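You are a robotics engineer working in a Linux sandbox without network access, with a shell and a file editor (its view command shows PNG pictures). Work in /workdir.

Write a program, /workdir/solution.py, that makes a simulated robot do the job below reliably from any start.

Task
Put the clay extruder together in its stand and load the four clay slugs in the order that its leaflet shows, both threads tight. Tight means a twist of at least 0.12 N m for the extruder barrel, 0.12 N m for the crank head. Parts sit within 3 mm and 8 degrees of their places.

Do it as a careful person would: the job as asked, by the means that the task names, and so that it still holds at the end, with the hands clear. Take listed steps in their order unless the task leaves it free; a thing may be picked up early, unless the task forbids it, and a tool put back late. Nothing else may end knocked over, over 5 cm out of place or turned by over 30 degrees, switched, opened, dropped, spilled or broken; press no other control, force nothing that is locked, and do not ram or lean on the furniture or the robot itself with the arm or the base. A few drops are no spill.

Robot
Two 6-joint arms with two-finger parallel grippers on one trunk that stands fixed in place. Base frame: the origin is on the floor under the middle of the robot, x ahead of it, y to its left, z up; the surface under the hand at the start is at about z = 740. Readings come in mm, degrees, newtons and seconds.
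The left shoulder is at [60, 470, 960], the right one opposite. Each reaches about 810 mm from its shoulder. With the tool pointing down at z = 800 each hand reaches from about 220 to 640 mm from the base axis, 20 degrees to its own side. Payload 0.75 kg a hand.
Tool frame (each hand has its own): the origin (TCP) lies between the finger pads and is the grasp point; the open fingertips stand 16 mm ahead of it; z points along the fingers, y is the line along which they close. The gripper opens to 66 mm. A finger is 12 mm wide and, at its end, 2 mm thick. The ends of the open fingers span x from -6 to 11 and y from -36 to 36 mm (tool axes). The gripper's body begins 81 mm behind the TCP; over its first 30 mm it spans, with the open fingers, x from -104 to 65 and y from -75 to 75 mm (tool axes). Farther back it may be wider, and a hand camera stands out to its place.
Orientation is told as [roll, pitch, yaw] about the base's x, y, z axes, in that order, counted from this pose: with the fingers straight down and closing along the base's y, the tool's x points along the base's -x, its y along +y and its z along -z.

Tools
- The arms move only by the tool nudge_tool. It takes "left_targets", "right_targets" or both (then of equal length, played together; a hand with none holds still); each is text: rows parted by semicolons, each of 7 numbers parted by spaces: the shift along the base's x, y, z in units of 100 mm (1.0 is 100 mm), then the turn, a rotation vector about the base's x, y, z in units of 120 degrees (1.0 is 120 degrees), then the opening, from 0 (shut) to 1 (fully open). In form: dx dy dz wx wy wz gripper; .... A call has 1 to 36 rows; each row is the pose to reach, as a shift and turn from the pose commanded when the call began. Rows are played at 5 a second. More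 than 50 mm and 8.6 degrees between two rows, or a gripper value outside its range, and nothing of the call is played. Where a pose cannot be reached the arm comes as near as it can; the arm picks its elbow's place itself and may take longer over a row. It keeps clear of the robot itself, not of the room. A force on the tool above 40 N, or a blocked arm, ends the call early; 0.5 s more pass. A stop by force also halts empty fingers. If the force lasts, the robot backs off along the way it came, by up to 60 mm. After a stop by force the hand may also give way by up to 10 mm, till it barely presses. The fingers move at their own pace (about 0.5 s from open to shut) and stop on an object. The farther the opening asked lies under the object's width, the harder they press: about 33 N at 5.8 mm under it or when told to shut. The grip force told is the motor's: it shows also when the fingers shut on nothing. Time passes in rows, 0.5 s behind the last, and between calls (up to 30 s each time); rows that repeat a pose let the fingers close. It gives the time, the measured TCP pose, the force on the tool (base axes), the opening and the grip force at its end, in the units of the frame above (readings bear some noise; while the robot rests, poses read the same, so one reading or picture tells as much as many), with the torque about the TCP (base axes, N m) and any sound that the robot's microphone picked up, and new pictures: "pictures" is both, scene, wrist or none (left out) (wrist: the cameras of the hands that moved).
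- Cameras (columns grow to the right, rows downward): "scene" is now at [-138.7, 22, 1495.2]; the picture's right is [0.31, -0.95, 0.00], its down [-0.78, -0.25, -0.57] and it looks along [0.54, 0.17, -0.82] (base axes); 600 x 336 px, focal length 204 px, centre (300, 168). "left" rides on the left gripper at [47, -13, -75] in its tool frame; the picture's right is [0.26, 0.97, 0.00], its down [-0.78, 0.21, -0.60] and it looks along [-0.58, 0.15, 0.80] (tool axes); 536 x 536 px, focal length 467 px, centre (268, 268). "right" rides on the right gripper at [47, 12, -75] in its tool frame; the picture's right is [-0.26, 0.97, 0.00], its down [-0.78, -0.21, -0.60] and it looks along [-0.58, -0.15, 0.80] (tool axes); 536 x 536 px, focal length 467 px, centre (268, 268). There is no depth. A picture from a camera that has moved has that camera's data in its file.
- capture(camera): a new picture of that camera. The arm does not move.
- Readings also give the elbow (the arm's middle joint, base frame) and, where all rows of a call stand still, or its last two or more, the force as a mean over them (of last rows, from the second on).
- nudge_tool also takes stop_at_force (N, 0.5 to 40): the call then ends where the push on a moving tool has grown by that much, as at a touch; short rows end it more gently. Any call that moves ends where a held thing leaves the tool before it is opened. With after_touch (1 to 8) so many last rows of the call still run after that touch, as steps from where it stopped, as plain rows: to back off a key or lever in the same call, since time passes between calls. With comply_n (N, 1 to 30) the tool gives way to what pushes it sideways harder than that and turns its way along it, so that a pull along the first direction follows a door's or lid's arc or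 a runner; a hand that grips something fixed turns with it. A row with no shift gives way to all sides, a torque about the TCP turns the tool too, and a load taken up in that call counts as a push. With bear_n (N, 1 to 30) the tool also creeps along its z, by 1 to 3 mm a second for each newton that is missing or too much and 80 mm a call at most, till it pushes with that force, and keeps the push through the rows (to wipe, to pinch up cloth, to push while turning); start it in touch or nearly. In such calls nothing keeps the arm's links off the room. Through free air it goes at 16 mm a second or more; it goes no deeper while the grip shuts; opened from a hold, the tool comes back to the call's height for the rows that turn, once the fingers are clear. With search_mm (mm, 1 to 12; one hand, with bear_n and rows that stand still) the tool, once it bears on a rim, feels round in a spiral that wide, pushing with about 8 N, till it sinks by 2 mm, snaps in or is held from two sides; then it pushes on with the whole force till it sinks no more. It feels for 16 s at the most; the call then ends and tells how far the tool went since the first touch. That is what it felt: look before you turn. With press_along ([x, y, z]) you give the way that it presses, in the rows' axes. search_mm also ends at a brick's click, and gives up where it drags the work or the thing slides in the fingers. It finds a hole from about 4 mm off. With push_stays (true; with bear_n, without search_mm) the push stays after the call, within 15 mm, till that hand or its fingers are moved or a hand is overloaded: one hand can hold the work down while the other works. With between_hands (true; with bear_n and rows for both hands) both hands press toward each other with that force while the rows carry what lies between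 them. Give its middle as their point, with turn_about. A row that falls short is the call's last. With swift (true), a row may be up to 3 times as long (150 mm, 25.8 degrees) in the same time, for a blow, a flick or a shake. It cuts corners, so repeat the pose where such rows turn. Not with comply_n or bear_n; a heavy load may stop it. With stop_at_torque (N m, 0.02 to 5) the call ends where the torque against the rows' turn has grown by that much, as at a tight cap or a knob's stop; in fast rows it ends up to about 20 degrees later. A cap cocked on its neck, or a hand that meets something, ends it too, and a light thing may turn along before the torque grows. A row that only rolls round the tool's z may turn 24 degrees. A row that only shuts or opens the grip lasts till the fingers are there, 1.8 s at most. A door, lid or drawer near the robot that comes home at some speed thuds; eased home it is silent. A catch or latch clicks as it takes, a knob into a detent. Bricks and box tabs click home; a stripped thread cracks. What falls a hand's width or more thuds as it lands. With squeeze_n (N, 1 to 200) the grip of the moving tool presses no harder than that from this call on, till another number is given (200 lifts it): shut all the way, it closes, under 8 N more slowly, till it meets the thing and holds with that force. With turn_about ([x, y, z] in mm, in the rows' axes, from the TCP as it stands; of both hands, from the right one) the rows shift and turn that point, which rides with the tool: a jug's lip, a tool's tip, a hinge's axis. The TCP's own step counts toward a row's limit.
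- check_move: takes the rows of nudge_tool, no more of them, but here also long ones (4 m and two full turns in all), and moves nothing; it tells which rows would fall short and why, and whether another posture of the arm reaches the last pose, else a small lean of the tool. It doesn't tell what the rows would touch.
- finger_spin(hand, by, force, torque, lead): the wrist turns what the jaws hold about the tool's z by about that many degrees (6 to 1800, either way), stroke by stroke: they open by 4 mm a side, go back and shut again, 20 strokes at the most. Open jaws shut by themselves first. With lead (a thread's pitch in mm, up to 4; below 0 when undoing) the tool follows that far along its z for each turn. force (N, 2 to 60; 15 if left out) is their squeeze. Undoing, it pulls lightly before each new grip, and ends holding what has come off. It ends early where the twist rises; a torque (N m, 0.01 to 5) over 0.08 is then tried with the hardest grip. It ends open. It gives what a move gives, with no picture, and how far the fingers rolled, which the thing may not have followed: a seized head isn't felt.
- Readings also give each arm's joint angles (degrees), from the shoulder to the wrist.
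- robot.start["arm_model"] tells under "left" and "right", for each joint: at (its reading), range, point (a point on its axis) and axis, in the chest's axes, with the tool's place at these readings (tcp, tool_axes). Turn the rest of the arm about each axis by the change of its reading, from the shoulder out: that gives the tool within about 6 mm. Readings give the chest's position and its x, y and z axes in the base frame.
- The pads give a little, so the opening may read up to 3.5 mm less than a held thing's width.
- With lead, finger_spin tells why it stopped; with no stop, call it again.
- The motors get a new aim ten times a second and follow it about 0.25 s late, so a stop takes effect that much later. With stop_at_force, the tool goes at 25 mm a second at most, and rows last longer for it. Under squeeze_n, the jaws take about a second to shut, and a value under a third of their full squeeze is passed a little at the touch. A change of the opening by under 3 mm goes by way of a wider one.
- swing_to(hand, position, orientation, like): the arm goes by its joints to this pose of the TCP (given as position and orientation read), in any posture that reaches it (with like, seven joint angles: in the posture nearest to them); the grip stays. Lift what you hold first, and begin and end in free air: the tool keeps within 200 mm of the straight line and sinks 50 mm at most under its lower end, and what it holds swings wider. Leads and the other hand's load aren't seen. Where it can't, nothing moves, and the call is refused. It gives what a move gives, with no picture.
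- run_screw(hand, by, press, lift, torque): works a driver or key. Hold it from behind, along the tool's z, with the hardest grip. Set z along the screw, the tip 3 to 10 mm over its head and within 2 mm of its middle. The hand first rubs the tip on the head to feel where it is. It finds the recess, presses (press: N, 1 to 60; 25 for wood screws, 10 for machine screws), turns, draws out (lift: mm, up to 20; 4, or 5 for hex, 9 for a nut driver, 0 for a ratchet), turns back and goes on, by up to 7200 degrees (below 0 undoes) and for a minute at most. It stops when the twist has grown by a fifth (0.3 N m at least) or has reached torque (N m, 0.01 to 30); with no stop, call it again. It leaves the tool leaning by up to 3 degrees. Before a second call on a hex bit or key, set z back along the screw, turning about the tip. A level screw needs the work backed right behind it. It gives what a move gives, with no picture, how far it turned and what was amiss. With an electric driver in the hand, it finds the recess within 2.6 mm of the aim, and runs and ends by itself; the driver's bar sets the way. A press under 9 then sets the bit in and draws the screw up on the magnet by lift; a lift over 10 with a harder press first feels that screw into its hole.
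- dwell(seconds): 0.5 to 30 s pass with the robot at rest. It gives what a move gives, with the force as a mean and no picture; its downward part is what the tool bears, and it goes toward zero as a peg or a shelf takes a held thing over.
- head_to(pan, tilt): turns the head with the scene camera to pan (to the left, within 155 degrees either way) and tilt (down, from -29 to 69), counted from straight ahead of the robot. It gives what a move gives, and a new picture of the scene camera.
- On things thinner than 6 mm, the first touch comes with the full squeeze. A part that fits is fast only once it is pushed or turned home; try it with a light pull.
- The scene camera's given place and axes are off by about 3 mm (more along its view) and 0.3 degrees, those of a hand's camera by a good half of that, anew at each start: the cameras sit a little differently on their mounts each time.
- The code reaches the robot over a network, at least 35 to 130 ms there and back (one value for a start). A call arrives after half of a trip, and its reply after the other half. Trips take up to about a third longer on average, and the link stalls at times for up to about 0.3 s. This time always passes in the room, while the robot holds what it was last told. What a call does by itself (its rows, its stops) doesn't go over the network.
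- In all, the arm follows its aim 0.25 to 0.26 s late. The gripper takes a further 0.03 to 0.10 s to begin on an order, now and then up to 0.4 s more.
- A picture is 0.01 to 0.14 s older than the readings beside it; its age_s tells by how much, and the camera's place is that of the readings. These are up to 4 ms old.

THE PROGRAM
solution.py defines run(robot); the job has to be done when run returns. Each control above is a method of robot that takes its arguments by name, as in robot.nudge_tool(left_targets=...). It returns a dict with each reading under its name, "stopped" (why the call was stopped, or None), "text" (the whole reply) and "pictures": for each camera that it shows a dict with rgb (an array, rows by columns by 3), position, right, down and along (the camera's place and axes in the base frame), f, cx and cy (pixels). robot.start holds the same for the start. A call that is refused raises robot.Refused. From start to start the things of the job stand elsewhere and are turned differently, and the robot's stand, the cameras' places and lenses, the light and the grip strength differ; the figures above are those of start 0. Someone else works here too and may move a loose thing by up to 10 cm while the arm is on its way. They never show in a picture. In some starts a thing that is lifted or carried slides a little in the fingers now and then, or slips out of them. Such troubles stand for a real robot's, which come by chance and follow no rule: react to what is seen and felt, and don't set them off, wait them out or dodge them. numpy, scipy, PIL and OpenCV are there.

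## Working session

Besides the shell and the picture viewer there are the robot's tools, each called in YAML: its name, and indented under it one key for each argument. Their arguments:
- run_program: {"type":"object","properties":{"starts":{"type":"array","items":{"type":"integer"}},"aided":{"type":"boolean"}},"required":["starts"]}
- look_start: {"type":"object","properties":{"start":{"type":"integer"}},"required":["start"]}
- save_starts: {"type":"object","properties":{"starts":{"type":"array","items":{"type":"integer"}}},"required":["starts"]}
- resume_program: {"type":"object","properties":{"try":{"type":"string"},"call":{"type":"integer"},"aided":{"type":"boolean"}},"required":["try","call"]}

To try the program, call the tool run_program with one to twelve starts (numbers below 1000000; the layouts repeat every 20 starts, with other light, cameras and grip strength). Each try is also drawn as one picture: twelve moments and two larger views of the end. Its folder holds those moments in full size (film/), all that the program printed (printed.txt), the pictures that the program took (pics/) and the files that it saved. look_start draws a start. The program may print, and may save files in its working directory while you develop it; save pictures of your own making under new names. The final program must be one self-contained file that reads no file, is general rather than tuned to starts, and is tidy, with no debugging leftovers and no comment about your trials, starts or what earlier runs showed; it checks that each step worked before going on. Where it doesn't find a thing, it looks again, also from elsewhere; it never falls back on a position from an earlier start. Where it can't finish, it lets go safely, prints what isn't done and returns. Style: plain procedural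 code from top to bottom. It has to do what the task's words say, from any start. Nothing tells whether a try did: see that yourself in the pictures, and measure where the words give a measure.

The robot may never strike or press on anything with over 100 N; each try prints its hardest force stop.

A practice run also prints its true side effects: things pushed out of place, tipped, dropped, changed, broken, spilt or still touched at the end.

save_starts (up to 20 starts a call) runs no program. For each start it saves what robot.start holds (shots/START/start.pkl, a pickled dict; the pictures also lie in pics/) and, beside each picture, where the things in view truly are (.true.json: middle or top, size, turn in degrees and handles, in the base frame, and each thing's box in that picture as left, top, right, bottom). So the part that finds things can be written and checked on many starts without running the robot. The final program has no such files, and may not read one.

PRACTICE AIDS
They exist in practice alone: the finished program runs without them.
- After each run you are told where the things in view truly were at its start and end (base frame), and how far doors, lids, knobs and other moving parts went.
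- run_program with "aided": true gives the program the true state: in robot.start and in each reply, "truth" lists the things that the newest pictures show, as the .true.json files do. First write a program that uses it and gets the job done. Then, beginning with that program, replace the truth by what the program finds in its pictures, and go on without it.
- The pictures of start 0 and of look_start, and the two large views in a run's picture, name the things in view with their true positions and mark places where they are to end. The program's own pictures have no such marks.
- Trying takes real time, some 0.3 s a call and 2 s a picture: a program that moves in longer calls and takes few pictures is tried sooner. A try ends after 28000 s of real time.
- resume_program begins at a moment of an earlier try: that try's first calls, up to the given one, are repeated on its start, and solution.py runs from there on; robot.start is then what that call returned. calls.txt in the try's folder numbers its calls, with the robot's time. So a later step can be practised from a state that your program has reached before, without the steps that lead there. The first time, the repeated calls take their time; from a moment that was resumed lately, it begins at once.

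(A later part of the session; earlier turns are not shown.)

```bash
cd /workdir && cat dev/e1.py dev/dbg.py dev/build.py dev/lg.sh dev/t_scene.py; ls runs shots
```

```text
def side(job,arm,tag):
    h=mouth(job)[1]
    look_at(job,arm,job['stand'][1]+UP*(h-15 if tag!='crank' else 135),200,0,16);snap(job,arm,tag+' side')
def do(job,name):
    checkpoint(job,name)
    for attempt in range(3):
        try:
            locate(job,name);c=plan(job,name);arm=take_turn(job,c['arm'])
            pick(job,arm,name,c['pick_yaw'],c['tilt']);break
        except Trouble as e:
            log('RETRY',e)
            for a in job['arms']:
                if a['opening']<60: let_go(job,a,name)
    put_in(job,arm,name,c['put_yaw'])
    if name in('nozzle','die','barrel','piston','crank'): side(job,arm,name)
    if name not in('nozzle','barrel','crank'):
        look_down(job,arm,job['stand'][1]+UP*mouth(job)[1]);snap(job,arm,name+' down')
    if 'seat' in PARTS[name]:
        checkpoint(job,name+'_in');arm=screw(job,name);side(job,arm,name)
@guarded
def run(robot):
    job=dict(robot=robot,arms=[new_arm(robot.start,s) for s in('left','right')],stand=None,places={},seats={},clutter=[])
    for arm in job['arms']: take_over(job,arm)
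    survey(job);log('stand',brief(job['stand']),job['order'])
    calibrate(job);log('stand',brief(job['stand']),[a['offsets'] for a in job['arms']],[brief(a['camera']) for a in job['arms']])
    for name in('crank','barrel'): locate(job,name)
    for name in('nozzle','die','barrel',*job['order'],'piston','crank'): do(job,name)
    for arm in job['arms']: park(job,arm)
import pickle,os,time,sys
np.set_printoptions(precision=1,suppress=True,linewidth=220)
class Wrap:
    def __init__(s,robot): s.r=robot;s.start=robot.start;s.Refused=robot.Refused;s.n=0;s.t=0;s.last=robot.start
    def __getattr__(s,name):
        f=getattr(s.r,name)
        def g(**k):
            s.n+=1;r=f(**k);s.t=r.get('clock',s.t);s.last=r
            if r.get('stopped'): log('STOP',name,r['stopped'])
            known=('clock','left_','right_','chest','head pan','stops so','left joints','right joints')
            extra=[l for l in r['text'].splitlines() if l.strip() and not l.startswith(known)]
            if extra: log('TEXT',name,' | '.join(extra)[:400])
            return r
        return g
W=None;NV=[0]
LOG=[None]
def log(*a):
    LOG[0]=LOG[0] or open('log.txt','w');print('%4d %6.1f'%(W.n,W.t),*a,flush=True,file=LOG[0])
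def fitstr(f): return 'share %.2f n %d p %s r %s sd %s'%(f['share'],f['count'],f['p'],turn_of(f['R']),np.sqrt(np.diag(f['cov'])))
_make_view=make_view
def make_view(pic):
    v=_make_view(pic);v['rgb']=np.asarray(pic['rgb']);return v
def overlay(v,shape,R,p,tag):
    P,uv,n,o=edge_points(v,shape,R,p);im=np.ascontiguousarray(v['rgb'][::-1,::-1,::-1]);uv=535-uv;size=400
    im=(255*(im/255.)**.75).astype(np.uint8)
    c,hf=((uv.min(0)+uv.max(0))/2,np.ptp(uv,axis=0).max()/2+25) if len(uv) else (np.array([268,268]),268)
    s=size/(2*hf);M=np.array([[s,0,-(c[0]-hf)*s],[0,s,-(c[1]-hf)*s]]);o=cv2.warpAffine(im,M,(size,size),flags=cv2.INTER_CUBIC)
    for u in uv: cv2.circle(o,tuple(int(x) for x in M@np.r_[u,1]*8),8,(0,0,255),-1,cv2.LINE_AA,3)
    NV[0]+=1;cv2.putText(o,'%d %s'%(W.n,tag),(3,14),0,.5,(0,255,255));os.makedirs('ov',exist_ok=True);cv2.imwrite('ov/%04d_%03d_%s.png'%(W.n,NV[0],tag.split()[0]),o)
def keep(v,**k):
    os.makedirs('views',exist_ok=True)
    pickle.dump(dict({a:b for a,b in v.items() if a!='smooth'},**k),open('views/%04d_%03d.pkl'%(W.n,NV[0]),'wb'))
_best_fit=best_fit
def best_fit(view,shape,starts,spread,search):
    f=_best_fit(view,shape,starts,spread,search);who=sys._getframe(1).f_code.co_name
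    log('  fit',who,fitstr(f),'from',starts[0][1]);overlay(view,shape,f['R'],f['p'],who+' %.2f'%f['share']);keep(view,who=who,fit=f,start=starts[0],shape=shape)
    return f
_steer=steer;_move=move;TR=[None]
def move(job,arm,poses,*a,**k):
    _move(job,arm,poses,*a,**k)
    if TR[0]: TR[0]()
def steer(job,arm,R,p,*a,**k):
    out=[]
    def note():
        Rn,pn=tool_pose(arm);m=p-pn;out.append('%.1f,%.1f,%.1f/%.1f'%(*m,np.linalg.norm(turn_of(R@Rn.T))))
    note();TR[0]=note
    try: return _steer(job,arm,R,p,*a,**k)
    finally: TR[0]=None;log('  steer',*a,' '.join(out),'| lead',arm['trim'])
_travel=travel
def travel(job,arm,R,p,*a,**k):
    t=W.t;_travel(job,arm,R,p,*a,**k);log('  travel',arm['side'],'%.0fs'%(W.t-t),'miss',p-tool_pose(arm)[1])
def state(arm,tag):
    r=arm['reply'];s=arm['side'];R,p=tool_pose(arm)
    log(' ',tag,'tcp',p,'yaw %.1f'%(heading(R[:,1])-90),'F',np.array(r[s+'_force']),'T',r[s+'_torque'][2],'op',arm['opening'])
_stroke=stroke
def stroke(job,arm,name,angle,*a,**k):
    state(arm,'grip');out=[];p0=tool_pose(arm)[1];y0=heading(tool_pose(arm)[0][:,1]);tw=PARTS[name]['twist'];dev=[]
    def ax(): R,p=tool_pose(arm);return p+R@[tw[1],0,tw[2]]
    a0=ax()
    def note(): out.append('%.0f'%(100*twist_felt(arm)));dev.append(ax()-a0)
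    TR[0]=note
    try: r=_stroke(job,arm,name,angle,*a,**k)
    finally:
        TR[0]=None;log('  twists',' '.join(out))
    log('  stroke %.0f turned %.0f'%(angle,(y0-heading(tool_pose(arm)[0][:,1]))%360),'dev',np.min(dev,0),np.max(dev,0),'op',arm['opening']);return r
def brief(x):
    if isinstance(x,dict): return x['side'] if 'side' in x else '' if 'robot' in x or 'smooth' in x else '{'+' '.join('%s=%s'%(k,brief(v)) for k,v in x.items())+'}'
    if isinstance(x,np.ndarray): return 'R'+str(turn_of(x)) if x.shape==(3,3) else str(x)
    if isinstance(x,(tuple,list)): return '('+' '.join(brief(v) for v in x[:6])+')'
    if isinstance(x,float): return '%.2f'%x
    return str(x)
def traced(name,before=False):
    f=globals()[name]
    def g(*a,**k):
        if before: log(name,*[brief(x) for x in a])
        try: r=f(*a,**k)
        except Trouble as e: log(name,'TROUBLE',e);raise
        if not before: log(' ',name,*([] if before else [brief(x) for x in a]),'->',brief(r))
        return r
    globals()[name]=g
_lower_into=lower_into
def lower_into(job,arm,R,entry,*a,**k):
    global glide
    g=glide;out=[]
    def glide(job,arm,*b,**kk):
        g(job,arm,*b,**kk)
        if len(b)>3: out.append('%g:%.1f,%.1f,%.1f'%(b[3],*(load_place(arm)-entry)))
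    try: return _lower_into(job,arm,R,entry,*a,**k)
    finally: glide=g;log('  down',' '.join(out))
_rise=rise
def rise(job,arm,h):
    p=tool_pose(arm)[1];_rise(job,arm,h);log('  rise',h,tool_pose(arm)[1]-p)
for _n in('plan','measure_mouth','lower_into','recognise','fingertip_room','plan_strokes'): traced(_n)
for _n in('locate','pick','put_in','look_at','screw'): traced(_n,True)
_set_fingers=set_fingers
def set_fingers(job,arm,opening,**k):
    _set_fingers(job,arm,opening,**k);log('  fingers',opening,'->',arm['opening'],arm['reply'][arm['side']+'_grasp_force'])
def checkpoint(job,tag):
    os.makedirs('ck',exist_ok=True);pickle.dump({k:v for k,v in job.items() if k!='robot'},open('ck/%04d_%s.pkl'%(W.n,tag),'wb'));log('CHECKPOINT',tag)
def restore(path):
    job=pickle.load(open(path,'rb'));job['robot']=W;W.n=int(os.path.basename(path)[:4]);return job
def snap(job,arm,tag):
    v=tool_view(job,arm);os.makedirs('ov',exist_ok=True);im=np.ascontiguousarray(v['rgb'][::-1,::-1,::-1]);NV[0]+=1
    cv2.putText(im,'%d %s'%(W.n,tag),(3,14),0,.5,(0,255,255));cv2.imwrite('ov/%04d_%03d_snap.png'%(W.n,NV[0]),im)
    R,p=tool_pose(arm);keep(dict(v,R=R@v['R'],p=R@v['p']+p),who=tag,stand=job['stand'])

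def guarded(body):
    def run(robot):
        global W;W=Wrap(robot)
        try: body(W)
        except Exception as e:
            import traceback;log(traceback.format_exc());print('EXC',repr(e))
    return run

CALLS=[]
_play=play
def play(job,arm,poses,*a,**k):
    before=arm['aim'];r=_play(job,arm,poses,*a,**k);rp=arm['reply'];sd=arm['side']
    CALLS.append(dict(n=W.n,t=W.t,side=sd,rows=len(poses),qc=inverse(arm,*poses[-1]),qr=inverse(arm,*arm['read']),qj=np.delete(rp[sd+'_joint angles'],2),aim=poses[-1],read=arm['read'],true=tool_pose(arm),
        F=rp[sd+'_force'],T=rp[sd+'_torque'],op=arm['opening'],stopped=r,tag=TAG[0],load=arm['load'] and dict(arm['load'])))
    with open('calls.pkl','ab') as f: pickle.dump(CALLS[-1],f)
    return r
TAG=['']
import sys,glob
src=''.join(open(f).read() for f in sorted(glob.glob('/workdir/dev/src/*.py')))
for extra in sys.argv[1:]: src+='\n\n'+open(extra).read()
open('/workdir/solution.py','w').write(src)
compile(src,'solution.py','exec');print(len(src.splitlines()),'lines')
#!/bin/bash
# lg.sh run from to : compact log
awk -v a=${2:-0} -v b=${3:-99999} '$1+0>=a && $1+0<=b' /workdir/runs/$1*/log.txt | grep -v 'look_at\|fit calibrate\|fit fit_part\|^  File\|^    [a-zA-Z~^]\|recognise\|^ *[~^]*$' | sed -e 's/ sd \[[^]]*\]//; s/ from \[[^]]*\]//; s/| lead.*//; s/  */ /g; s/\[ /[/g; s/ \]/]/g' | cut -c1-${W:-250}
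import sys,pickle,json,glob,time;sys.path.insert(0,'/workdir')
from solution import *
np.set_printoptions(precision=2,suppress=True,linewidth=200)
def truth(s):
    th={}
    for c in ['scene','left','right']:
        for t in json.load(open(f'shots/{s}/pics/000_{c}.true.json'))['things']: th[t['name']]=t
    return th
N={'nozzle':'extruder nozzle','die':'die rest','barrel':'extruder barrel','piston':'brass piston','crank':'crank head',**{c:c+' clay slug' for c in SLUG_COLOURS}}
if __name__=='__main__':
  P=[(s,pickle.load(open(f'runs/007_start{s}/log.pkl','rb'))[1][1]['pictures']['scene']) for s in(2,3,7,12,16,18)]
  P+=[(0,pickle.load(open('runs/006_start0/log.pkl','rb'))[1][93]['r']['pictures']['scene']),(11,pickle.load(open('runs/005_start11/log.pkl','rb'))[1][70]['r']['pictures']['scene'])]
  if len(sys.argv)>1: P=[(s,pickle.load(open(f'shots/{s}/start.pkl','rb'))['pictures']['scene']) for s in range(20)]
  for s,pic in P:
    t=time.time();v=make_view(pic);th=truth(s);st=find_stand(v)
    if st is None: print(s,'no stand');continue
    lf=find_leaflet(v,st[1])
    print(s,'stand',(st[1]-th['extruder stand']['centre'])[:2],round(heading(st[0][:,0]),1),'leaflet',lf and ((lf[1]-st[1]).round(),round(heading(lf[0][:,0]),1),read_order(v,lf)),'%.1fs'%(time.time()-t))
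    if lf is None or len(sys.argv)>1: continue
    job=dict(area=work_area(st,lf));cover(v,STAND,*st,0) if 0 else 0;out=''
    for n in ('barrel','crank'):
        c=spot(job,v,n);out+=' '+n+':'
        for sc,p in c[:3]:
            d={k:np.linalg.norm(p[:2]-x['centre'][:2]) for k,x in th.items() if k!='die disc'};k=min(d,key=d.get)
            out+=' %.2f%s'%(sc,'(%d)'%d[k] if k==N[n] and d[k]<20 else '[%s]'%k.split()[-1] if d[k]<45 else '?')
    cl=clutter(job,v);print('  ',out,len(cl),[(c[:2]-st[1][:2],c[3:5]) for c in cl if c[3]>0],'%.1fs'%(time.time()-t))
runs:
002_start1
003_start0
004_start0
005_start11
006_start0
007_start12
007_start16
007_start18
007_start2
007_start3
007_start7
008_start0
008_start11
009_start11
010_start11
010_start2
011_start1
011_start4
011_start5
012_start0
012_start11
012_start2
013_start0
014_start0
015_start11
016_start3
016_start4
017_start11
017_start3
017_start4
018_start0
018_start11
018_start2
018_start3
019_start0
019_start11
019_start2
019_start3
020_start11

shots:
0
1
10
11
12
13
14
15
16
17
18
19
2
3
4
5
6
7
8
9
```

```bash
cd /workdir && ls runs/019_start2 runs/019_start2/ck; W=180 dev/lg.sh 019_start2 | head -150
```

```text
runs/019_start2:
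calls.pkl
calls.txt
ck
film
film.png
log.txt
ov
pics
printed.txt
solution.py
views

runs/019_start2/ck:
0034_nozzle.pkl
0065_die.pkl
0098_barrel.pkl
0122_barrel_in.pkl
0309_purple.pkl
0337_white.pkl
0373_pink.pkl
0404_black.pkl
0434_piston.pkl
0466_crank.pkl
0497_crank_in.pkl
 5 10.3 stand (R[0. 0. -3.4] [483.1 86.4 740.]) ['purple', 'white', 'pink', 'black']
 6 15.8 travel left 6s miss [-1.1 0.7 0.2]
 8 28.5 travel left 12s miss [-0.7 0.5 0.2]
 10 36.2 travel left 7s miss [-1.2 -1.8 1.8]
 12 42.0 travel left 5s miss [0.3 -1.1 0.8]
 14 46.5 travel left 4s miss [-0.5 0. 0.2]
 16 53.2 travel left 6s miss [0.3 -0.8 1.4]
 17 58.5 travel right 5s miss [0.6 -0.6 -0.3]
 19 70.0 travel right 11s miss [-1.6 0.4 -0.7]
 21 74.2 travel right 3s miss [0.1 0.7 3.4]
 23 78.0 travel right 3s miss [-0.1 0.4 -1.8]
 25 81.8 travel right 3s miss [-0.2 0.8 1.1]
 27 89.0 travel right 6s miss [1.4 -0.8 -0.]
 27 89.0 stand (R[-0. -0.1 -0.] [471.3 86.5 740.]) [array([1.4, -0.2, -0.1, -3. , 2.2, -0.8]), array([-1. , -0.2, -1. , 2.8, 3.2, -1.2])] ['(R[-31.1 -24.1 72.3] [46.8 -12.3 -75.4])
 27 89.0 locate crank
 29 94.5 travel left 4s miss [-0. 0.9 0.5]
 30 95.4 locate barrel
 31 103.5 travel left 8s miss [1.3 -1.4 0.8]
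 33 108.5 travel right 4s miss [-0.5 0.4 0.9]
 34 109.3 CHECKPOINT nozzle
 34 109.3 locate nozzle
 35 113.7 travel right 4s miss [1.8 -0.4 1.7]
 37 118.9 travel left 4s miss [1.6 -0.5 0.5]
 38 119.7 plan nozzle -> {arm=left tilt=0 pick_yaw=13.31 put_yaw=-30.02 comfort=9.55}
 38 119.7 pick left nozzle 13.31 0
 39 123.8 travel left 4s miss [0.7 -1.9 -0.2]
 41 126.5 steer 2.5 4 1.2,-0.2,-14.8/1.7 -1.1,-1.5,0.2/0.4 
 42 127.7 steer 1.1 1.3 -1.1,-1.5,-7.8/0.4 -0.1,0.2,-1.2/0.3 
 43 129.0 fingers 0 -> 31.1 31.1
 44 130.8 rise 25 [-0.2 0.6 23.4]
 45 131.7 fit measure_load share 0.96 n 274 p [2.7 0.1 17.1] r [46.7 -173.4 0.5]
 45 131.7 put_in left nozzle -30.02
 46 136.1 travel left 4s miss [-0.3 0. -4.]
 47 136.9 fit measure_load share 0.92 n 274 p [2.7 0.1 17.1] r [46.7 -173.4 0.5]
 47 136.9 fit measure_mouth share 0.85 n 371 p [471.9 87.1 791.3] r [-0.2 -1. 0.4]
 47 136.9 measure_mouth -> (R[-0.2 -1. 0.4] [471.9 87.1 791.3])
 47 136.9 fingertip_room left -> 11.09
 48 139.8 steer 2 3 -13.5,8.4,-11.7/0.8 0.2,-0.2,1.3/0.2 
 49 141.2 steer 0.7 1.5 0.3,-0.2,-4.7/0.2 -0.0,-0.7,-0.1/0.2 
 59 156.5 down 0:0.7,0.7,-0.4 0:0.4,-0.1,-3.1 0:0.6,-0.5,-5.6 0:0.3,-0.1,-6.9 0:0.7,-0.2,-6.9 0.5:1.0,-0.1,-7.8 0.5:1.0,-0.1,-7.8 1:1.1,-0.2,-7.7 2:1.0,-0.3,-7.9 4:1.1,-0.4,-8.0
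 59 156.5 lower_into left R[0.1 -1. -29.4] [471.9 87.1 791.3] 9.59 4.00 -> 7.97
 61 159.1 fingers 66.0 -> 65.9 0.1
 62 161.0 rise 33 [1.3 0.1 33.]
 63 163.4 travel left 2s miss [0.1 -2. 2.3]
 65 165.2 CHECKPOINT die
 65 165.2 locate die
 66 169.5 travel left 4s miss [2.2 -0.6 1.7]
 68 175.5 travel right 5s miss [1. 0.3 0.6]
 69 176.4 plan die -> {arm=right tilt=36 pick_yaw=65.22 put_yaw=53.53 comfort=9.67}
 69 176.4 pick right die 65.22 36
 70 181.1 travel right 5s miss [1.8 1.6 2.9]
 72 183.4 steer 2.5 4 5.4,10.0,-0.5/0.7 1.2,0.6,1.2/0.5 
 78 191.4 steer 1.1 1.3 3.2,4.9,-5.3/0.5 0.5,0.8,1.3/0.3 -1.5,0.2,-1.3/0.2 -0.2,0.1,1.7/0.1 0.2,1.4,1.1/0.5 -0.4,0.2,1.3/0.3 0.1,0.2,0.0/0.1 
 79 193.2 fingers 0 -> 23.6 13.2
 80 194.9 rise 25 [0.4 -1.2 23.2]
 81 195.7 fit measure_load share 0.92 n 67 p [2.3 0. 15.7] r [79.6 -125.1 -25.3]
 81 195.7 put_in right die 53.53
 82 200.9 travel right 5s miss [0.3 0.5 0.4]
 83 201.8 fit measure_load share 0.96 n 67 p [2.3 0. 15.7] r [79.3 -124.6 -25.8]
 83 201.8 fit measure_mouth share 0.91 n 621 p [472.4 84.9 803.9] r [-0.8 0.5 -0.1]
 83 201.8 measure_mouth -> (R[-0.8 0.5 0.2] [472.4 84.9 804.1])
 83 201.8 fingertip_room right -> -4.47
 83 201.8 steer 2 3 0.9,-1.6,-2.9/0.3 
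 89 210.4 steer 0.7 1.5 0.9,-1.7,-5.9/0.3 -0.6,0.4,-0.3/0.4 -0.1,0.4,1.5/0.2 -0.8,-0.7,-1.5/0.2 -1.0,0.8,1.8/0.4 -0.9,0.4,-0.4/0.4 -1.3,-0.3,0.1/0.3 
 89 210.4 down 
 89 210.4 lower_into right R[-0.6 0.8 53.5] [472.4 84.9 804.1] -5.97 4.00 -> -5.91
 91 212.9 fingers 66.0 -> 66.0 0.1
 92 214.8 rise 29.3 [0.8 -0.1 30.5]
 93 216.9 travel right 2s miss [1.5 0.7 -1.3]
 96 226.0 travel right 7s miss [-1. 0.8 2.4]
 98 227.8 CHECKPOINT barrel
 98 227.8 locate barrel
 99 234.1 travel right 6s miss [0.7 0.9 0.2]
 101 239.4 travel right 4s miss [-0.5 -0.6 1.3]
 102 240.2 plan barrel -> {arm=right tilt=36 pick_yaw=-5.84 put_yaw=53.53 comfort=9.44}
 102 240.2 pick right barrel -5.84 36
 103 247.6 travel right 7s miss [-0.4 -0.4 1.8]
 105 251.8 steer 2.5 4 49.5,-5.9,-56.3/0.2 -1.6,-1.7,0.7/0.4 
 106 253.1 steer 1.1 1.3 3.0,-2.2,-5.8/0.4 -0.6,-0.3,0.7/0.3 
 107 254.4 fingers 0 -> 24.2 31.0
 108 256.2 rise 25 [3.3 1.3 27.4]
 109 257.1 fit measure_load share 0.70 n 312 p [2.3 0.1 12.3] r [-7.3 -146.3 1.4]
 109 257.1 put_in right barrel 53.53
 110 263.7 travel right 7s miss [-0.7 0.5 0.]
 111 264.6 fit measure_load share 0.75 n 315 p [1. 0.1 12.9] r [-7.3 -147.9 1.5]
 111 264.6 fit measure_mouth share 0.89 n 418 p [471.4 84.2 804.2] r [-0.7 0.4 0.1]
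 111 264.6 measure_mouth -> (R[-0.7 0.4 0.3] [471.2 84.1 804.4])
 112 266.7 steer 2 3 6.9,-8.1,-2.7/2.3 -0.8,0.8,-0.2/0.4 
 114 269.2 steer 0.7 1.5 -0.9,0.7,-6.2/0.4 -1.5,0.6,-0.7/0.5 -0.6,0.2,-0.7/0.3 
 116 272.2 down 0:0.1,0.5,-4.6 0:0.9,0.9,-5.3
 116 272.2 lower_into right R[-0.5 0.7 53.5] [471.2 84.1 804.4] 6.00 1.00 -> 5.29
 118 274.7 fingers 66.0 -> 66.0 0.0
 119 277.8 rise 86 [0.4 -0.1 84.8]
 120 279.9 travel right 2s miss [0.1 0.3 -1.3]
 122 281.7 CHECKPOINT barrel_in
 122 281.7 screw barrel
 122 281.7 plan_strokes barrel -> (left 0 (-196.00 110.00))
 123 287.6 travel right 6s miss [0.2 -1.1 0.5]
 124 293.4 travel left 6s miss [0.5 0.3 -2.9]
 126 297.1 steer 2.5 4 -0.1,0.9,-45.7/0.4 -0.2,-0.9,1.7/0.3 
 127 298.4 steer 1.1 3.0 -0.2,-0.9,-6.3/0.3 -0.1,0.2,0.0/0.1 
 128 299.6 fingers 0 -> 26.7 31.0
 128 299.6 grip tcp [471.1 87.1 861.6] yaw -249.9 F [15.4 -15.1 5.1] T -0.03 op 26.7
 171 347.5 twists 4 5 11 5 10 10 5 10 9 8 7 6 8 7 10 6 9 5 11 8 11 9 10 8 11 14 10 8 6 10 8 8 12 12 13 10 8 8 8 13 8 3 5
 171 347.5 stroke 306 turned 304 dev [-0.8 -0.6 -1.8] [0.8 0.4 -0.2] op 26.7
 173 350.0 fingers 66.0 -> 65.8 0.1
 174 353.1 rise 86 [0. -0.4 86.2]
 176 365.6 travel left 12s miss [-1.5 -0.7 -1.3]
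 178 369.4 steer 2.5 4 -1.4,-0.8,-47.4/0.3 0.6,-1.4,0.7/0.3 
 180 372.1 steer 1.1 3.0 0.6,-1.4,-7.3/0.3 -0.1,-1.1,-0.3/0.1 -1.1,0.1,-1.7/0.2 
 181 373.3 fingers 0 -> 27.0 31.4
 181 373.3 grip tcp [471.5 87.1 862.3] yaw -250.0 F [11.7 -10.3 2.] T 0.02 op 27.0
 221 416.8 twists 3 7 6 2 9 9 8 4 5 8 10 10 8 8 6 6 3 6 2 7 6 3 7 7 7 7 10 10 7 9 3 12 5 11 5 7 7 7 6 6
 221 416.8 stroke 306 turned 304 dev [-1.1 -1.1 -4.3] [1.3 1.2 0.1] op 26.8
 223 419.3 fingers 66.0 -> 65.7 0.1
 224 422.4 rise 86 [-0. -0.4 84.5]
 226 435.1 travel left 13s miss [-0.7 -0.9 -2.]
 228 438.8 steer 2.5 4 -1.3,-0.9,-48.3/0.3 1.7,-0.6,-1.3/0.2 
 231 442.6 steer 1.1 3.0 1.7,-0.6,-9.3/0.2 -1.0,-1.7,-3.5/0.3 -0.7,0.6,-4.7/0.4 0.0,-0.1,-1.4/0.0 
 232 444.4 fingers 0 -> 27.1 31.4
 232 444.4 grip tcp [471.1 87. 862.4] yaw -250.0 F [-2.3 2.6 0.2] T -0.05 op 27.1
 274 492.5 twists 11 5 8 6 5 3 9 5 7 9 10 12 6 7 8 8 11 11 8 7 1 2 6 9 6 5 3 7 3 3 13 9 14 8 6 8 8 7 6 8 11 11
 274 492.5 stroke 306 turned 304 dev [-1.5 -1.3 -8.5] [2. 1.2 -0.5] op 26.4
 276 495.0 fingers 66.0 -> 65.7 0.1
 277 498.1 rise 86 [0.6 -0.1 87.1]
 279 510.9 travel left 13s miss [1.3 -0.8 -3.5]
 281 514.5 steer 2.5 4 1.2,-0.4,-49.8/0.2 0.3,-1.0,-1.6/0.2 
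 282 515.8 steer 1.1 3.0 0.3,-1.0,-9.6/0.2 0.1,0.5,-1.1/0.2 
 283 517.0 fingers 0 -> 26.8 31.7
 283 517.0 grip tcp [470.8 87.3 859.6] yaw -249.8 F [3.3 -3.1 -0.9] T 0.03 op 26.8
 303 540.2 twists 2 9 11 9 6 7 8 7 6 5 2 10 11 7 13 16 13 10 18 23
 303 540.2 stroke 306 turned 127 dev [-1.9 -0.6 -1.1] [-0.3 0.9 0.2] op 26.8
 305 542.7 fingers 66.0 -> 65.8 0.1
 306 545.9 rise 86 [0.5 0.1 87.5]
 307 548.7 travel left 3s miss [0.7 0.3 -2.7]
 309 550.4 CHECKPOINT purple
 309 550.4 locate purple
 310 554.7 travel left 4s miss [1.5 -0.1 -2.9]
 312 559.6 travel left 4s miss [-0.4 0.3 -2.8]
 313 560.5 plan purple -> {arm=left tilt=0 pick_yaw=-31.06 put_yaw=-43.00 comfort=10.00}
 313 560.5 pick left purple -31.06 0
 314 564.4 travel left 4s miss [1.4 -1.5 -2.1]
 316 567.1 steer 2.5 4 1.6,-0.5,-16.2/0.2 1.3,-1.2,-2.5/0.4 
 321 573.5 steer 1.1 1.3 1.3,-1.2,-10.5/0.4 -0.2,-0.4,-2.3/0.1 0.4,-1.0,-1.3/0.2 -1.1,-0.3,-1.2/0.4 -1.4,-1.9,0.2/0.3 -0.6,-0.6,0.1/0.1 
 322 575.6 fingers 0 -> 17.7 10.7
 323 577.3 rise 25 [1.1 0.8 23.5]
 324 578.1 fit measure_load share 0.95 n 91 p [3.8 0.3 14.9] r [47.5 171.3 -0.]
 324 578.1 put_in left purple -43.00
 325 584.5 travel left 6s miss [-0.2 -0. -6.2]
 326 585.3 fit measure_load share 0.94 n 91 p [3.8 0.3 14.8] r [47.9 172.9 -0.3]
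```

View /workdir/start0/pics/000_scene.png

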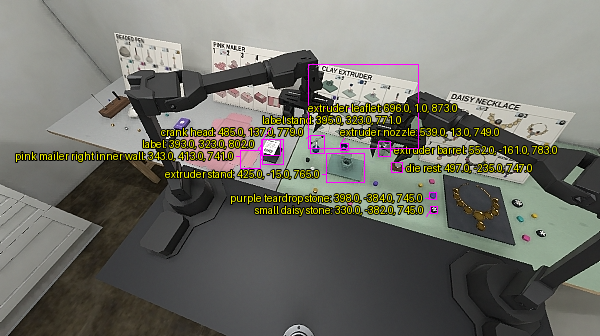

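View /workdir/runs/019_start2/film.png

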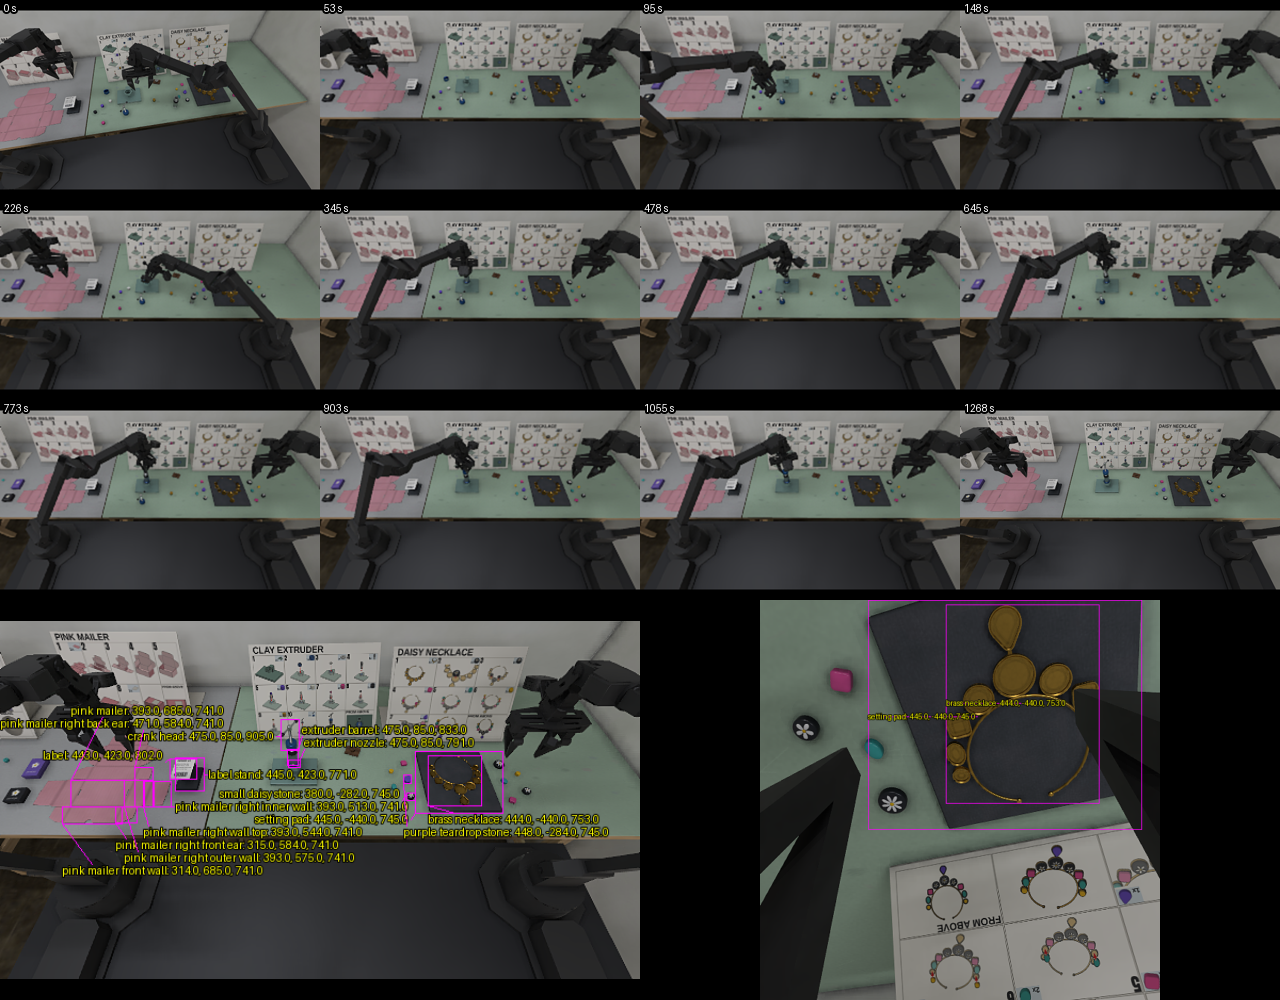

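```bash
cd /workdir && W=200 dev/lg.sh 019_start2 326 520; cat dev/an21.py; cat runs/019_start2/printed.txt | head
```

```text
 326 585.3 fit measure_load share 0.94 n 91 p [3.8 0.3 14.8] r [47.9 172.9 -0.3]
 326 585.3 fit measure_mouth share 0.82 n 557 p [471.8 87.3 875.6] r [-0.2 0.5 0.2]
 326 585.3 measure_mouth -> (R[-0.2 0.5 0.] [471.7 87. 875.7])
 326 585.3 fingertip_room left -> 6.73
 327 588.2 steer 2 3 0.3,0.9,-12.0/1.2 -0.5,-1.3,0.9/0.3 
 328 589.5 steer 0.7 1.5 -0.5,-1.3,-5.1/0.3 0.2,-0.3,-0.8/0.1 
 331 594.8 down 0:-0.6,0.1,3.8 0.5:-1.1,0.6,-0.0 0.5:-0.3,0.5,-4.6
 331 594.8 lower_into left R[-0.4 0.4 -43.] [471.7 87. 875.7] 5.23 4.00 -> 4.58
 333 597.5 fingers 66.0 -> 65.9 0.0
 334 599.4 rise 32 [-0.5 0.3 33.]
 335 603.8 travel left 4s miss [0.1 -0.2 -1.4]
 337 605.6 CHECKPOINT white
 337 605.6 locate white
 338 610.3 travel left 5s miss [1.5 -0.6 -1.9]
 340 615.5 travel left 4s miss [0.6 -0.8 -2.6]
 341 616.3 plan white -> {arm=left tilt=0 pick_yaw=-34.28 put_yaw=-43.00 comfort=10.00}
 341 616.3 pick left white -34.28 0
 342 619.9 travel left 4s miss [1.2 -1.7 -2.2]
 344 622.7 steer 2.5 4 2.3,-1.3,-15.9/0.3 -0.5,-0.9,-3.6/0.1 
 347 626.4 steer 1.1 1.3 -0.5,-0.9,-11.6/0.1 0.3,-1.3,-0.6/0.1 -0.5,-1.2,-0.9/0.2 -0.0,-1.0,-1.2/0.3 
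 348 628.6 fingers 0 -> 17.6 10.5
 349 630.3 rise 25 [1.2 1.4 25.]
 350 631.1 fit measure_load share 0.93 n 90 p [3.7 0.3 16.5] r [52.1 170.2 0.4]
 350 631.1 put_in left white -43.00
 351 636.3 travel left 5s miss [0.9 0.1 -9.1]
 352 637.1 fit measure_load share 0.93 n 91 p [3.3 0.3 17.1] r [-52.4 -171.2 1.7]
 352 637.1 fit measure_mouth share 0.85 n 543 p [471.9 87.2 874.6] r [-0.2 0.6 0.2]
 352 637.1 measure_mouth -> (R[-0.2 0.6 -0.1] [471.7 86.9 874.7])
 352 637.1 fingertip_room left -> 8.95
 353 639.8 steer 2 3 0.4,1.5,-16.9/2.6 0.2,0.1,-1.0/0.1 
 359 647.4 steer 0.7 1.5 0.2,0.1,-7.0/0.1 0.1,-0.8,-0.6/0.2 0.5,-1.5,1.3/0.4 -0.9,-0.1,-0.1/0.4 0.8,-1.3,3.5/0.4 -0.7,0.0,-1.8/0.2 1.1,-0.4,0.4/0.2 
 367 658.9 down 0:-0.0,0.9,-1.4 0:0.8,0.1,-5.9 0:1.0,-0.1,-5.9 0.5:0.4,0.4,-3.3 1:1.5,-0.7,-6.1 1:0.9,0.5,-6.0 2:1.2,-0.4,-6.0 4:0.6,0.2,-6.0
 367 658.9 lower_into left R[-0.4 0.5 -43.] [471.7 86.9 874.7] 7.45 4.00 -> 5.97
 369 661.4 fingers 66.0 -> 66.2 0.0
 370 663.3 rise 32 [0.5 -0.2 38.8]
 371 667.7 travel left 4s miss [-0.1 -0.5 -1.]
 373 669.4 CHECKPOINT pink
 373 669.4 locate pink
 374 674.0 travel left 5s miss [1.8 -1. -2.3]
 376 678.9 travel left 4s miss [-0.3 -1.3 -1.7]
 377 679.7 plan pink -> {arm=left tilt=0 pick_yaw=-44.16 put_yaw=-43.00 comfort=10.00}
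 377 679.7 pick left pink -44.16 0
 378 683.4 travel left 4s miss [0.3 -2.1 -3.]
 380 686.2 steer 2.5 4 1.0,-1.9,-16.4/0.2 -1.0,-0.0,-2.9/0.3 
 386 693.9 steer 1.1 1.3 -1.0,-0.0,-10.9/0.3 0.4,-1.6,-2.3/0.3 -1.3,0.0,-0.4/0.2 1.0,-2.1,0.7/0.3 -1.1,0.6,-0.2/0.3 1.4,-2.5,0.8/0.4 -3.1,0.7,-0.6/0.6 
 387 695.9 fingers 0 -> 17.6 11.3
 388 697.6 rise 25 [1.4 1.1 24.5]
 389 698.4 fit measure_load share 0.97 n 94 p [5. 0.3 16.1] r [67.1 165.2 0.6]
 389 698.4 put_in left pink -43.00
 390 705.8 travel left 7s miss [-0.1 -1.6 -2.7]
 391 706.6 fit measure_load share 0.93 n 96 p [5.1 0.4 15.8] r [67.6 166.5 0.]
 391 706.6 fit measure_mouth share 0.81 n 544 p [471.8 87. 875.2] r [-0.2 0.4 0.2]
 391 706.6 measure_mouth -> (R[-0.2 0.4 0.1] [471.7 86.8 875.2])
 391 706.6 fingertip_room left -> 7.73
 393 710.2 steer 2 3 0.4,-0.7,-8.2/1.3 0.6,-1.1,3.8/0.3 0.9,-1.5,-1.2/0.4 
 396 714.0 steer 0.7 1.5 0.8,-1.5,-7.2/0.4 -0.6,0.4,-4.6/0.4 -0.6,-0.5,0.3/0.2 0.2,-0.4,0.1/0.1 
 398 717.4 down 0:0.0,1.0,-1.1 0:0.6,0.3,-5.5
 398 717.4 lower_into left R[-0.4 0.3 -43.] [471.7 86.8 875.2] 6.23 4.00 -> 5.46
 400 720.1 fingers 66.0 -> 66.0 0.1
 401 722.0 rise 32 [0.2 0. 29.]
 402 726.3 travel left 4s miss [0.7 -0.5 1.8]
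 404 728.0 CHECKPOINT black
 404 728.0 locate black
 405 732.8 travel left 5s miss [1.8 -1.2 -1.7]
 407 737.2 travel left 3s miss [1.8 -1.1 -1.3]
 408 738.0 plan black -> {arm=left tilt=0 pick_yaw=-28.97 put_yaw=-43.00 comfort=10.00}
 408 738.0 pick left black -28.97 0
 409 742.0 travel left 4s miss [1.3 -2. -3.6]
 411 744.6 steer 2.5 4 1.4,-1.1,-16.9/0.3 -0.2,-1.0,-3.4/0.3 
 414 748.5 steer 1.1 1.3 -0.2,-1.0,-11.4/0.3 -1.0,-0.7,-1.8/0.2 1.6,-2.0,-0.9/0.3 -0.3,-0.5,-0.4/0.2 
 415 750.5 fingers 0 -> 17.5 11.2
 416 752.2 rise 25 [2.2 0.9 25.4]
 417 753.0 fit measure_load share 1.00 n 89 p [2. 0.6 16.7] r [-44.7 -172.8 0.8]
 417 753.0 put_in left black -43.00
 418 760.0 travel left 7s miss [1.3 -0.4 -5.]
 419 760.9 fit measure_load share 1.00 n 90 p [2. 0.6 16.7] r [-44.7 -172.8 0.6]
 419 760.9 fit measure_mouth share 0.77 n 385 p [471.9 87.9 876.6] r [-0. 0.9 -0.5]
 419 760.9 measure_mouth -> (R[-0. 0.9 -0.5] [471.9 87.4 876.6])
 419 760.9 fingertip_room left -> 8.54
 420 763.3 steer 2 3 -12.2,7.1,-11.0/1.2 0.7,0.0,-1.2/0.3 
 426 771.0 steer 0.7 1.5 0.6,0.0,-7.2/0.3 -0.5,-1.3,-0.3/0.1 0.7,-0.7,1.1/0.1 -0.7,-0.6,-0.5/0.2 0.1,-0.9,-0.0/0.2 -0.3,-0.9,0.7/0.2 -0.0,-0.7,-1.1/0.2 
 428 774.6 down 0:-0.4,0.8,-1.1 0:-0.3,0.6,-6.4
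 428 774.6 lower_into left R[-0.3 0.9 -43.] [471.9 87.4 876.6] 7.04 4.00 -> 6.38
 430 777.1 fingers 66.0 -> 65.8 0.0
 431 779.4 rise 32 [-0.5 0.3 27.9]
 432 783.8 travel left 4s miss [0.1 -0.6 -1.9]
 434 785.5 CHECKPOINT piston
 434 785.5 locate piston
 435 790.1 travel left 5s miss [1.8 -0.8 -2.6]
 437 795.9 travel right 5s miss [0.4 0.6 2.3]
 438 796.8 plan piston -> {arm=left tilt=28 pick_yaw=-57.18 put_yaw=-43.00 comfort=10.00}
 439 801.7 travel right 5s miss [1.4 -0.4 0.6]
 439 801.7 pick left piston -57.18 28
 440 809.2 travel left 8s miss [2. -1.1 -1.8]
 442 811.7 steer 2.5 4 10.8,-10.0,-16.2/0.2 -0.7,-2.1,-3.5/0.3 
 445 815.4 steer 1.1 1.3 1.3,-5.3,-10.6/0.3 -1.2,0.4,-3.0/0.5 -0.2,-1.2,-0.9/0.4 -0.6,0.3,-1.1/0.2 
 446 817.1 fingers 0 -> 17.5 17.9
 447 818.8 rise 25 [-0.4 -0. 24.6]
 448 819.7 fit measure_load share 1.00 n 90 p [3.8 0.3 15.] r [-73.2 -134.5 18.7]
 448 819.7 put_in left piston -43.00
 449 825.0 travel left 5s miss [0.3 -1.7 -4.2]
 450 825.8 fit measure_load share 0.98 n 91 p [3.8 0.3 14.9] r [-73.2 -134.4 18.6]
 450 825.8 fit measure_mouth share 0.88 n 182 p [472. 88.2 878.] r [0.2 0.5 0.4]
 450 825.8 measure_mouth -> (R[0.2 0.5 0.4] [471.7 87.8 878.])
 450 825.8 fingertip_room left -> 5.02
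 452 829.1 steer 2 3 0.9,-0.6,-8.7/0.7 1.2,-1.6,-4.4/0.2 0.6,-1.5,-2.8/0.3 
 454 831.6 steer 0.7 1.5 0.6,-1.4,-8.8/0.3 -0.5,-0.8,0.0/0.3 -0.2,-0.3,-0.0/0.3 
 457 836.3 down 0:0.7,1.3,-1.4 0:1.3,1.0,-1.7 0.5:-0.1,1.1,-5.6
 457 836.3 lower_into left R[0. 0.5 -43.] [471.7 87.8 878.] 3.52 4.00 -> 5.61
 459 839.4 fingers 66.0 -> 65.5 0.1
 460 841.3 rise 32.5 [2.1 0.2 32.9]
 461 843.3 travel left 2s miss [1.1 -0.8 -2.5]
 464 849.9 travel left 5s miss [0.4 -0.9 0.]
 466 851.6 CHECKPOINT crank
 466 851.6 locate crank
 467 856.3 travel left 5s miss [1.8 -1.2 -2.]
 469 862.0 travel left 5s miss [0.5 -1.5 -3.4]
 470 863.0 plan crank -> {arm=left tilt=8 pick_yaw=-31.36 put_yaw=-43.00 comfort=9.77}
 470 863.0 pick left crank -31.36 8
 471 869.1 travel left 6s miss [-0. -1. -2.7]
 473 873.9 steer 2.5 4 10.9,-6.3,-82.4/0.1 0.3,-0.1,-3.3/0.2 
 477 879.1 steer 1.1 1.3 1.3,-0.6,-11.3/0.2 -0.8,0.1,-2.4/0.2 -0.6,-1.8,-1.3/0.5 -1.7,-0.0,-0.1/0.4 -0.6,0.1,0.0/0.1 
 478 880.3 fingers 0 -> 32.6 31.1
 479 882.0 rise 25 [2.1 0.8 23.9]
 480 882.8 fit measure_load share 0.70 n 326 p [2.1 -0. 10.8] r [-123.3 -122.2 9.1]
 480 882.8 put_in left crank -43.00
 481 888.0 travel left 5s miss [1. -1.4 -3.4]
 482 888.8 fit measure_load share 0.82 n 328 p [2.4 0. 10.2] r [-123.7 -122.7 9.1]
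 482 888.8 fit measure_mouth share 0.80 n 293 p [471.6 87.9 878.4] r [0.1 0.5 -0.8]
 482 888.8 measure_mouth -> (R[0.1 0.5 -0.8] [471.4 87.4 878.4])
 485 894.2 steer 2 3 -2.4,16.7,-8.3/1.3 -0.3,-1.0,-3.4/0.4 -0.3,-0.5,-4.3/0.5 0.5,-0.6,-2.9/0.3 
 489 899.4 steer 0.7 1.5 0.4,-0.6,-8.9/0.3 -0.3,-1.4,2.6/0.2 -0.3,-0.7,1.1/0.2 -0.3,-0.9,2.0/0.2 0.1,0.2,0.1/0.2 
 491 902.6 down 0:-0.7,1.1,-3.0 0:0.4,0.3,-6.4
 491 902.6 lower_into left R[-0.1 0.5 -43.] [471.4 87.4 878.4] 6.00 1.00 -> 6.38
 493 905.1 fingers 66.0 -> 65.7 0.2
 494 908.4 rise 94 [0.2 0.7 92.6]
 495 910.6 travel left 2s miss [0.6 -0.5 -3.7]
 497 912.4 CHECKPOINT crank_in
 497 912.4 screw crank
 497 912.4 plan_strokes crank -> (left 0 (-196.00 110.00))
 498 915.1 travel left 3s miss [-0.7 -1.4 -11.4]
 500 922.9 steer 2.5 4 -1.3,-0.6,-95.6/2.9 1.4,-1.3,-3.9/0.2 
 504 928.3 steer 1.1 3.0 1.4,-1.3,-11.9/0.2 1.4,-1.1,0.2/0.4 -2.2,-0.0,-0.3/0.6 0.8,-1.3,0.8/0.4 -0.3,0.5,-1.5/0.3 
 505 929.6 fingers 0 -> 33.0 31.0
 505 929.6 grip tcp [471.5 86.6 889.8] yaw -42.6 F [16.8 -17.8 5.7] T 0.02 op 33.0
import sys,glob,pickle,cv2,numpy as np
np.set_printoptions(precision=1,suppress=True,linewidth=200)
for f in sorted(glob.glob('dev/src/*.py')): exec(open(f).read())
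for r in sys.argv[1:]:
  for f in sorted(glob.glob('runs/%s*/views/*.pkl'%r)):
    v=pickle.load(open(f,'rb'))
    if 'down' in v['who'] and 'die' not in v['who']:
        v['smooth']=cv2.GaussianBlur(v['rgb'].astype(np.float32),(0,0),.6)
        job=dict(stand=v['stand'],seats=dict(nozzle=(np.eye(3),UP*42),barrel=(np.eye(3),UP*50.5)))
        R,p=measure_mouth(job,v);o=[]
        for d in range(4,90,4):
            ring=loop(10,-d)@R.T+p;px=project(v,ring);n=px-px.mean(0);n/=np.linalg.norm(n,axis=1)[:,None]
            off,clear=edge_profiles(v,px,n,3);o.append('%2.0f'%(10*(clear*(abs(off)<.7)).max(1).mean()))
        print(f.split('/')[1][4:].ljust(8),v['who'].ljust(12),(v['p']-p),' '.join(o))
print(' '*40,' '.join('%2d'%d for d in range(4,90,4)))
```

```bash
cd /workdir && cat dev/zoom.py; python3 dev/zoom.py 019_start2,019_start3,019_start11 5 down 135.5; python3 dev/an21.py 019_start2 019_start3 019_start11
```

```text
import sys,glob,pickle,cv2,numpy as np
exec(open('dev/src/00_head.py').read());exec(open('dev/src/10_parts.py').read());exec(open('dev/src/20_fit.py').read())
T=[];cols=int(sys.argv[2]);key=sys.argv[3];z=float(sys.argv[4]);half=float(sys.argv[5]) if len(sys.argv)>5 else 22;S=int(sys.argv[6]) if len(sys.argv)>6 else 280
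for r in sys.argv[1].split(','):
  for f in sorted(glob.glob('runs/%s*/views/*.pkl'%r)):
    v=pickle.load(open(f,'rb'))
    if key in v['who'] and 'stand' in v and not (key=='down' and 'die' in v['who']):
        P=v['stand'][1]+UP*z;c=project(v,P);h=half*v['f']/np.linalg.norm(P-v['p']);s=-S/(2*h)
        im=(255*(v['rgb'][...,::-1]/255.)**.6).astype(np.uint8)
        o=cv2.warpAffine(im,np.array([[s,0,S/2-c[0]*s],[0,s,S/2-c[1]*s]]),(S,S),flags=cv2.INTER_CUBIC);cv2.putText(o,f.split('/')[1][4:]+' '+v['who'],(3,14),0,.45,(0,255,255));T.append(o)
  while len(T)%cols and len(sys.argv)<8:T.append(T[0]*0)
while len(T)%cols:T.append(T[0]*0)
cv2.imwrite('view/tmp.png',np.vstack([np.hstack(T[k:k+cols]) for k in range(0,len(T),cols)]))
start2   purple down  [  0.9  -1.1 140.6]  3  3  2  0  1  1  0  0  0  0  0  0  2  3  4  3  4  4  2  2  2  3
start2   white down   [  0.5  -0.8 139.9]  1  1  0  0  1  0  0  0  0  4  6  5  4  2  0  2  4  5  5  4  5  4
start2   pink down    [ -0.2  -1.  136.2]  3  4  3  0  0  0  3  6  2  2  4  2  3  8  8  2  0  1  2  2  1  1
start2   black down   [  0.6  -0.3 140.9]  3  2  3  2  4  6  2  1  2  3  2  1  2  3  4  3  4  2  2  1  1  1
start2   piston down  [  0.3  -0.6 138.7]  5  5  4  2  4  4  2  2  4  5  3  5  4  3  2  2  2  2  2  1  1  1
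start3   purple down  [  0.1  -0.7 144.7]  1  1  1  1  1  0  1  0  0  0  0  0  0  0  0  0  0  0  0  0  0  0
start3   white down   [  1.2  -1.4 136. ]  1  1  0  1  0  0  0  0  1  2  3  5  7  6  3  4  5  4  3  3  3  4
start3   pink down    [  0.8  -0.2 140.9]  2  2  2  1  0  2  5  4  4  4  3  3  4  6  5  4  3  3  4  3  3  2
start3   black down   [  1.    0.6 141. ]  2  1  1  1  1  0  0  0  0  0  0  0  0  0  0  0  0  0  0  0  0  0
start3   piston down  [  1.8  -1.5 138.2]  3  5  4  7  7  1  3  4  3  3  3  5  4  3  2  3  4  3  4  3  2  2
start11  purple down  [  0.6   2.1 141.4]  1  1  1  1  0  0  0  0  0  0  0  0  0  0  0  0  0  0  0  0  0  0
start11  white down   [  1.8   2.5 142. ]  1  2  1  0  0  0  0  0  2  4  4  2  1  0  1  2  4  6  6  5  4  4
start11  pink down    [  1.2   2.1 141.8]  2  2  2  1  0  3  4  6  5  1  2  2  3  3  4  4  3  3  3  3  2  2
                                          4  8 12 16 20 24 28 32 36 40 44 48 52 56 60 64 68 72 76 80 84 88
```

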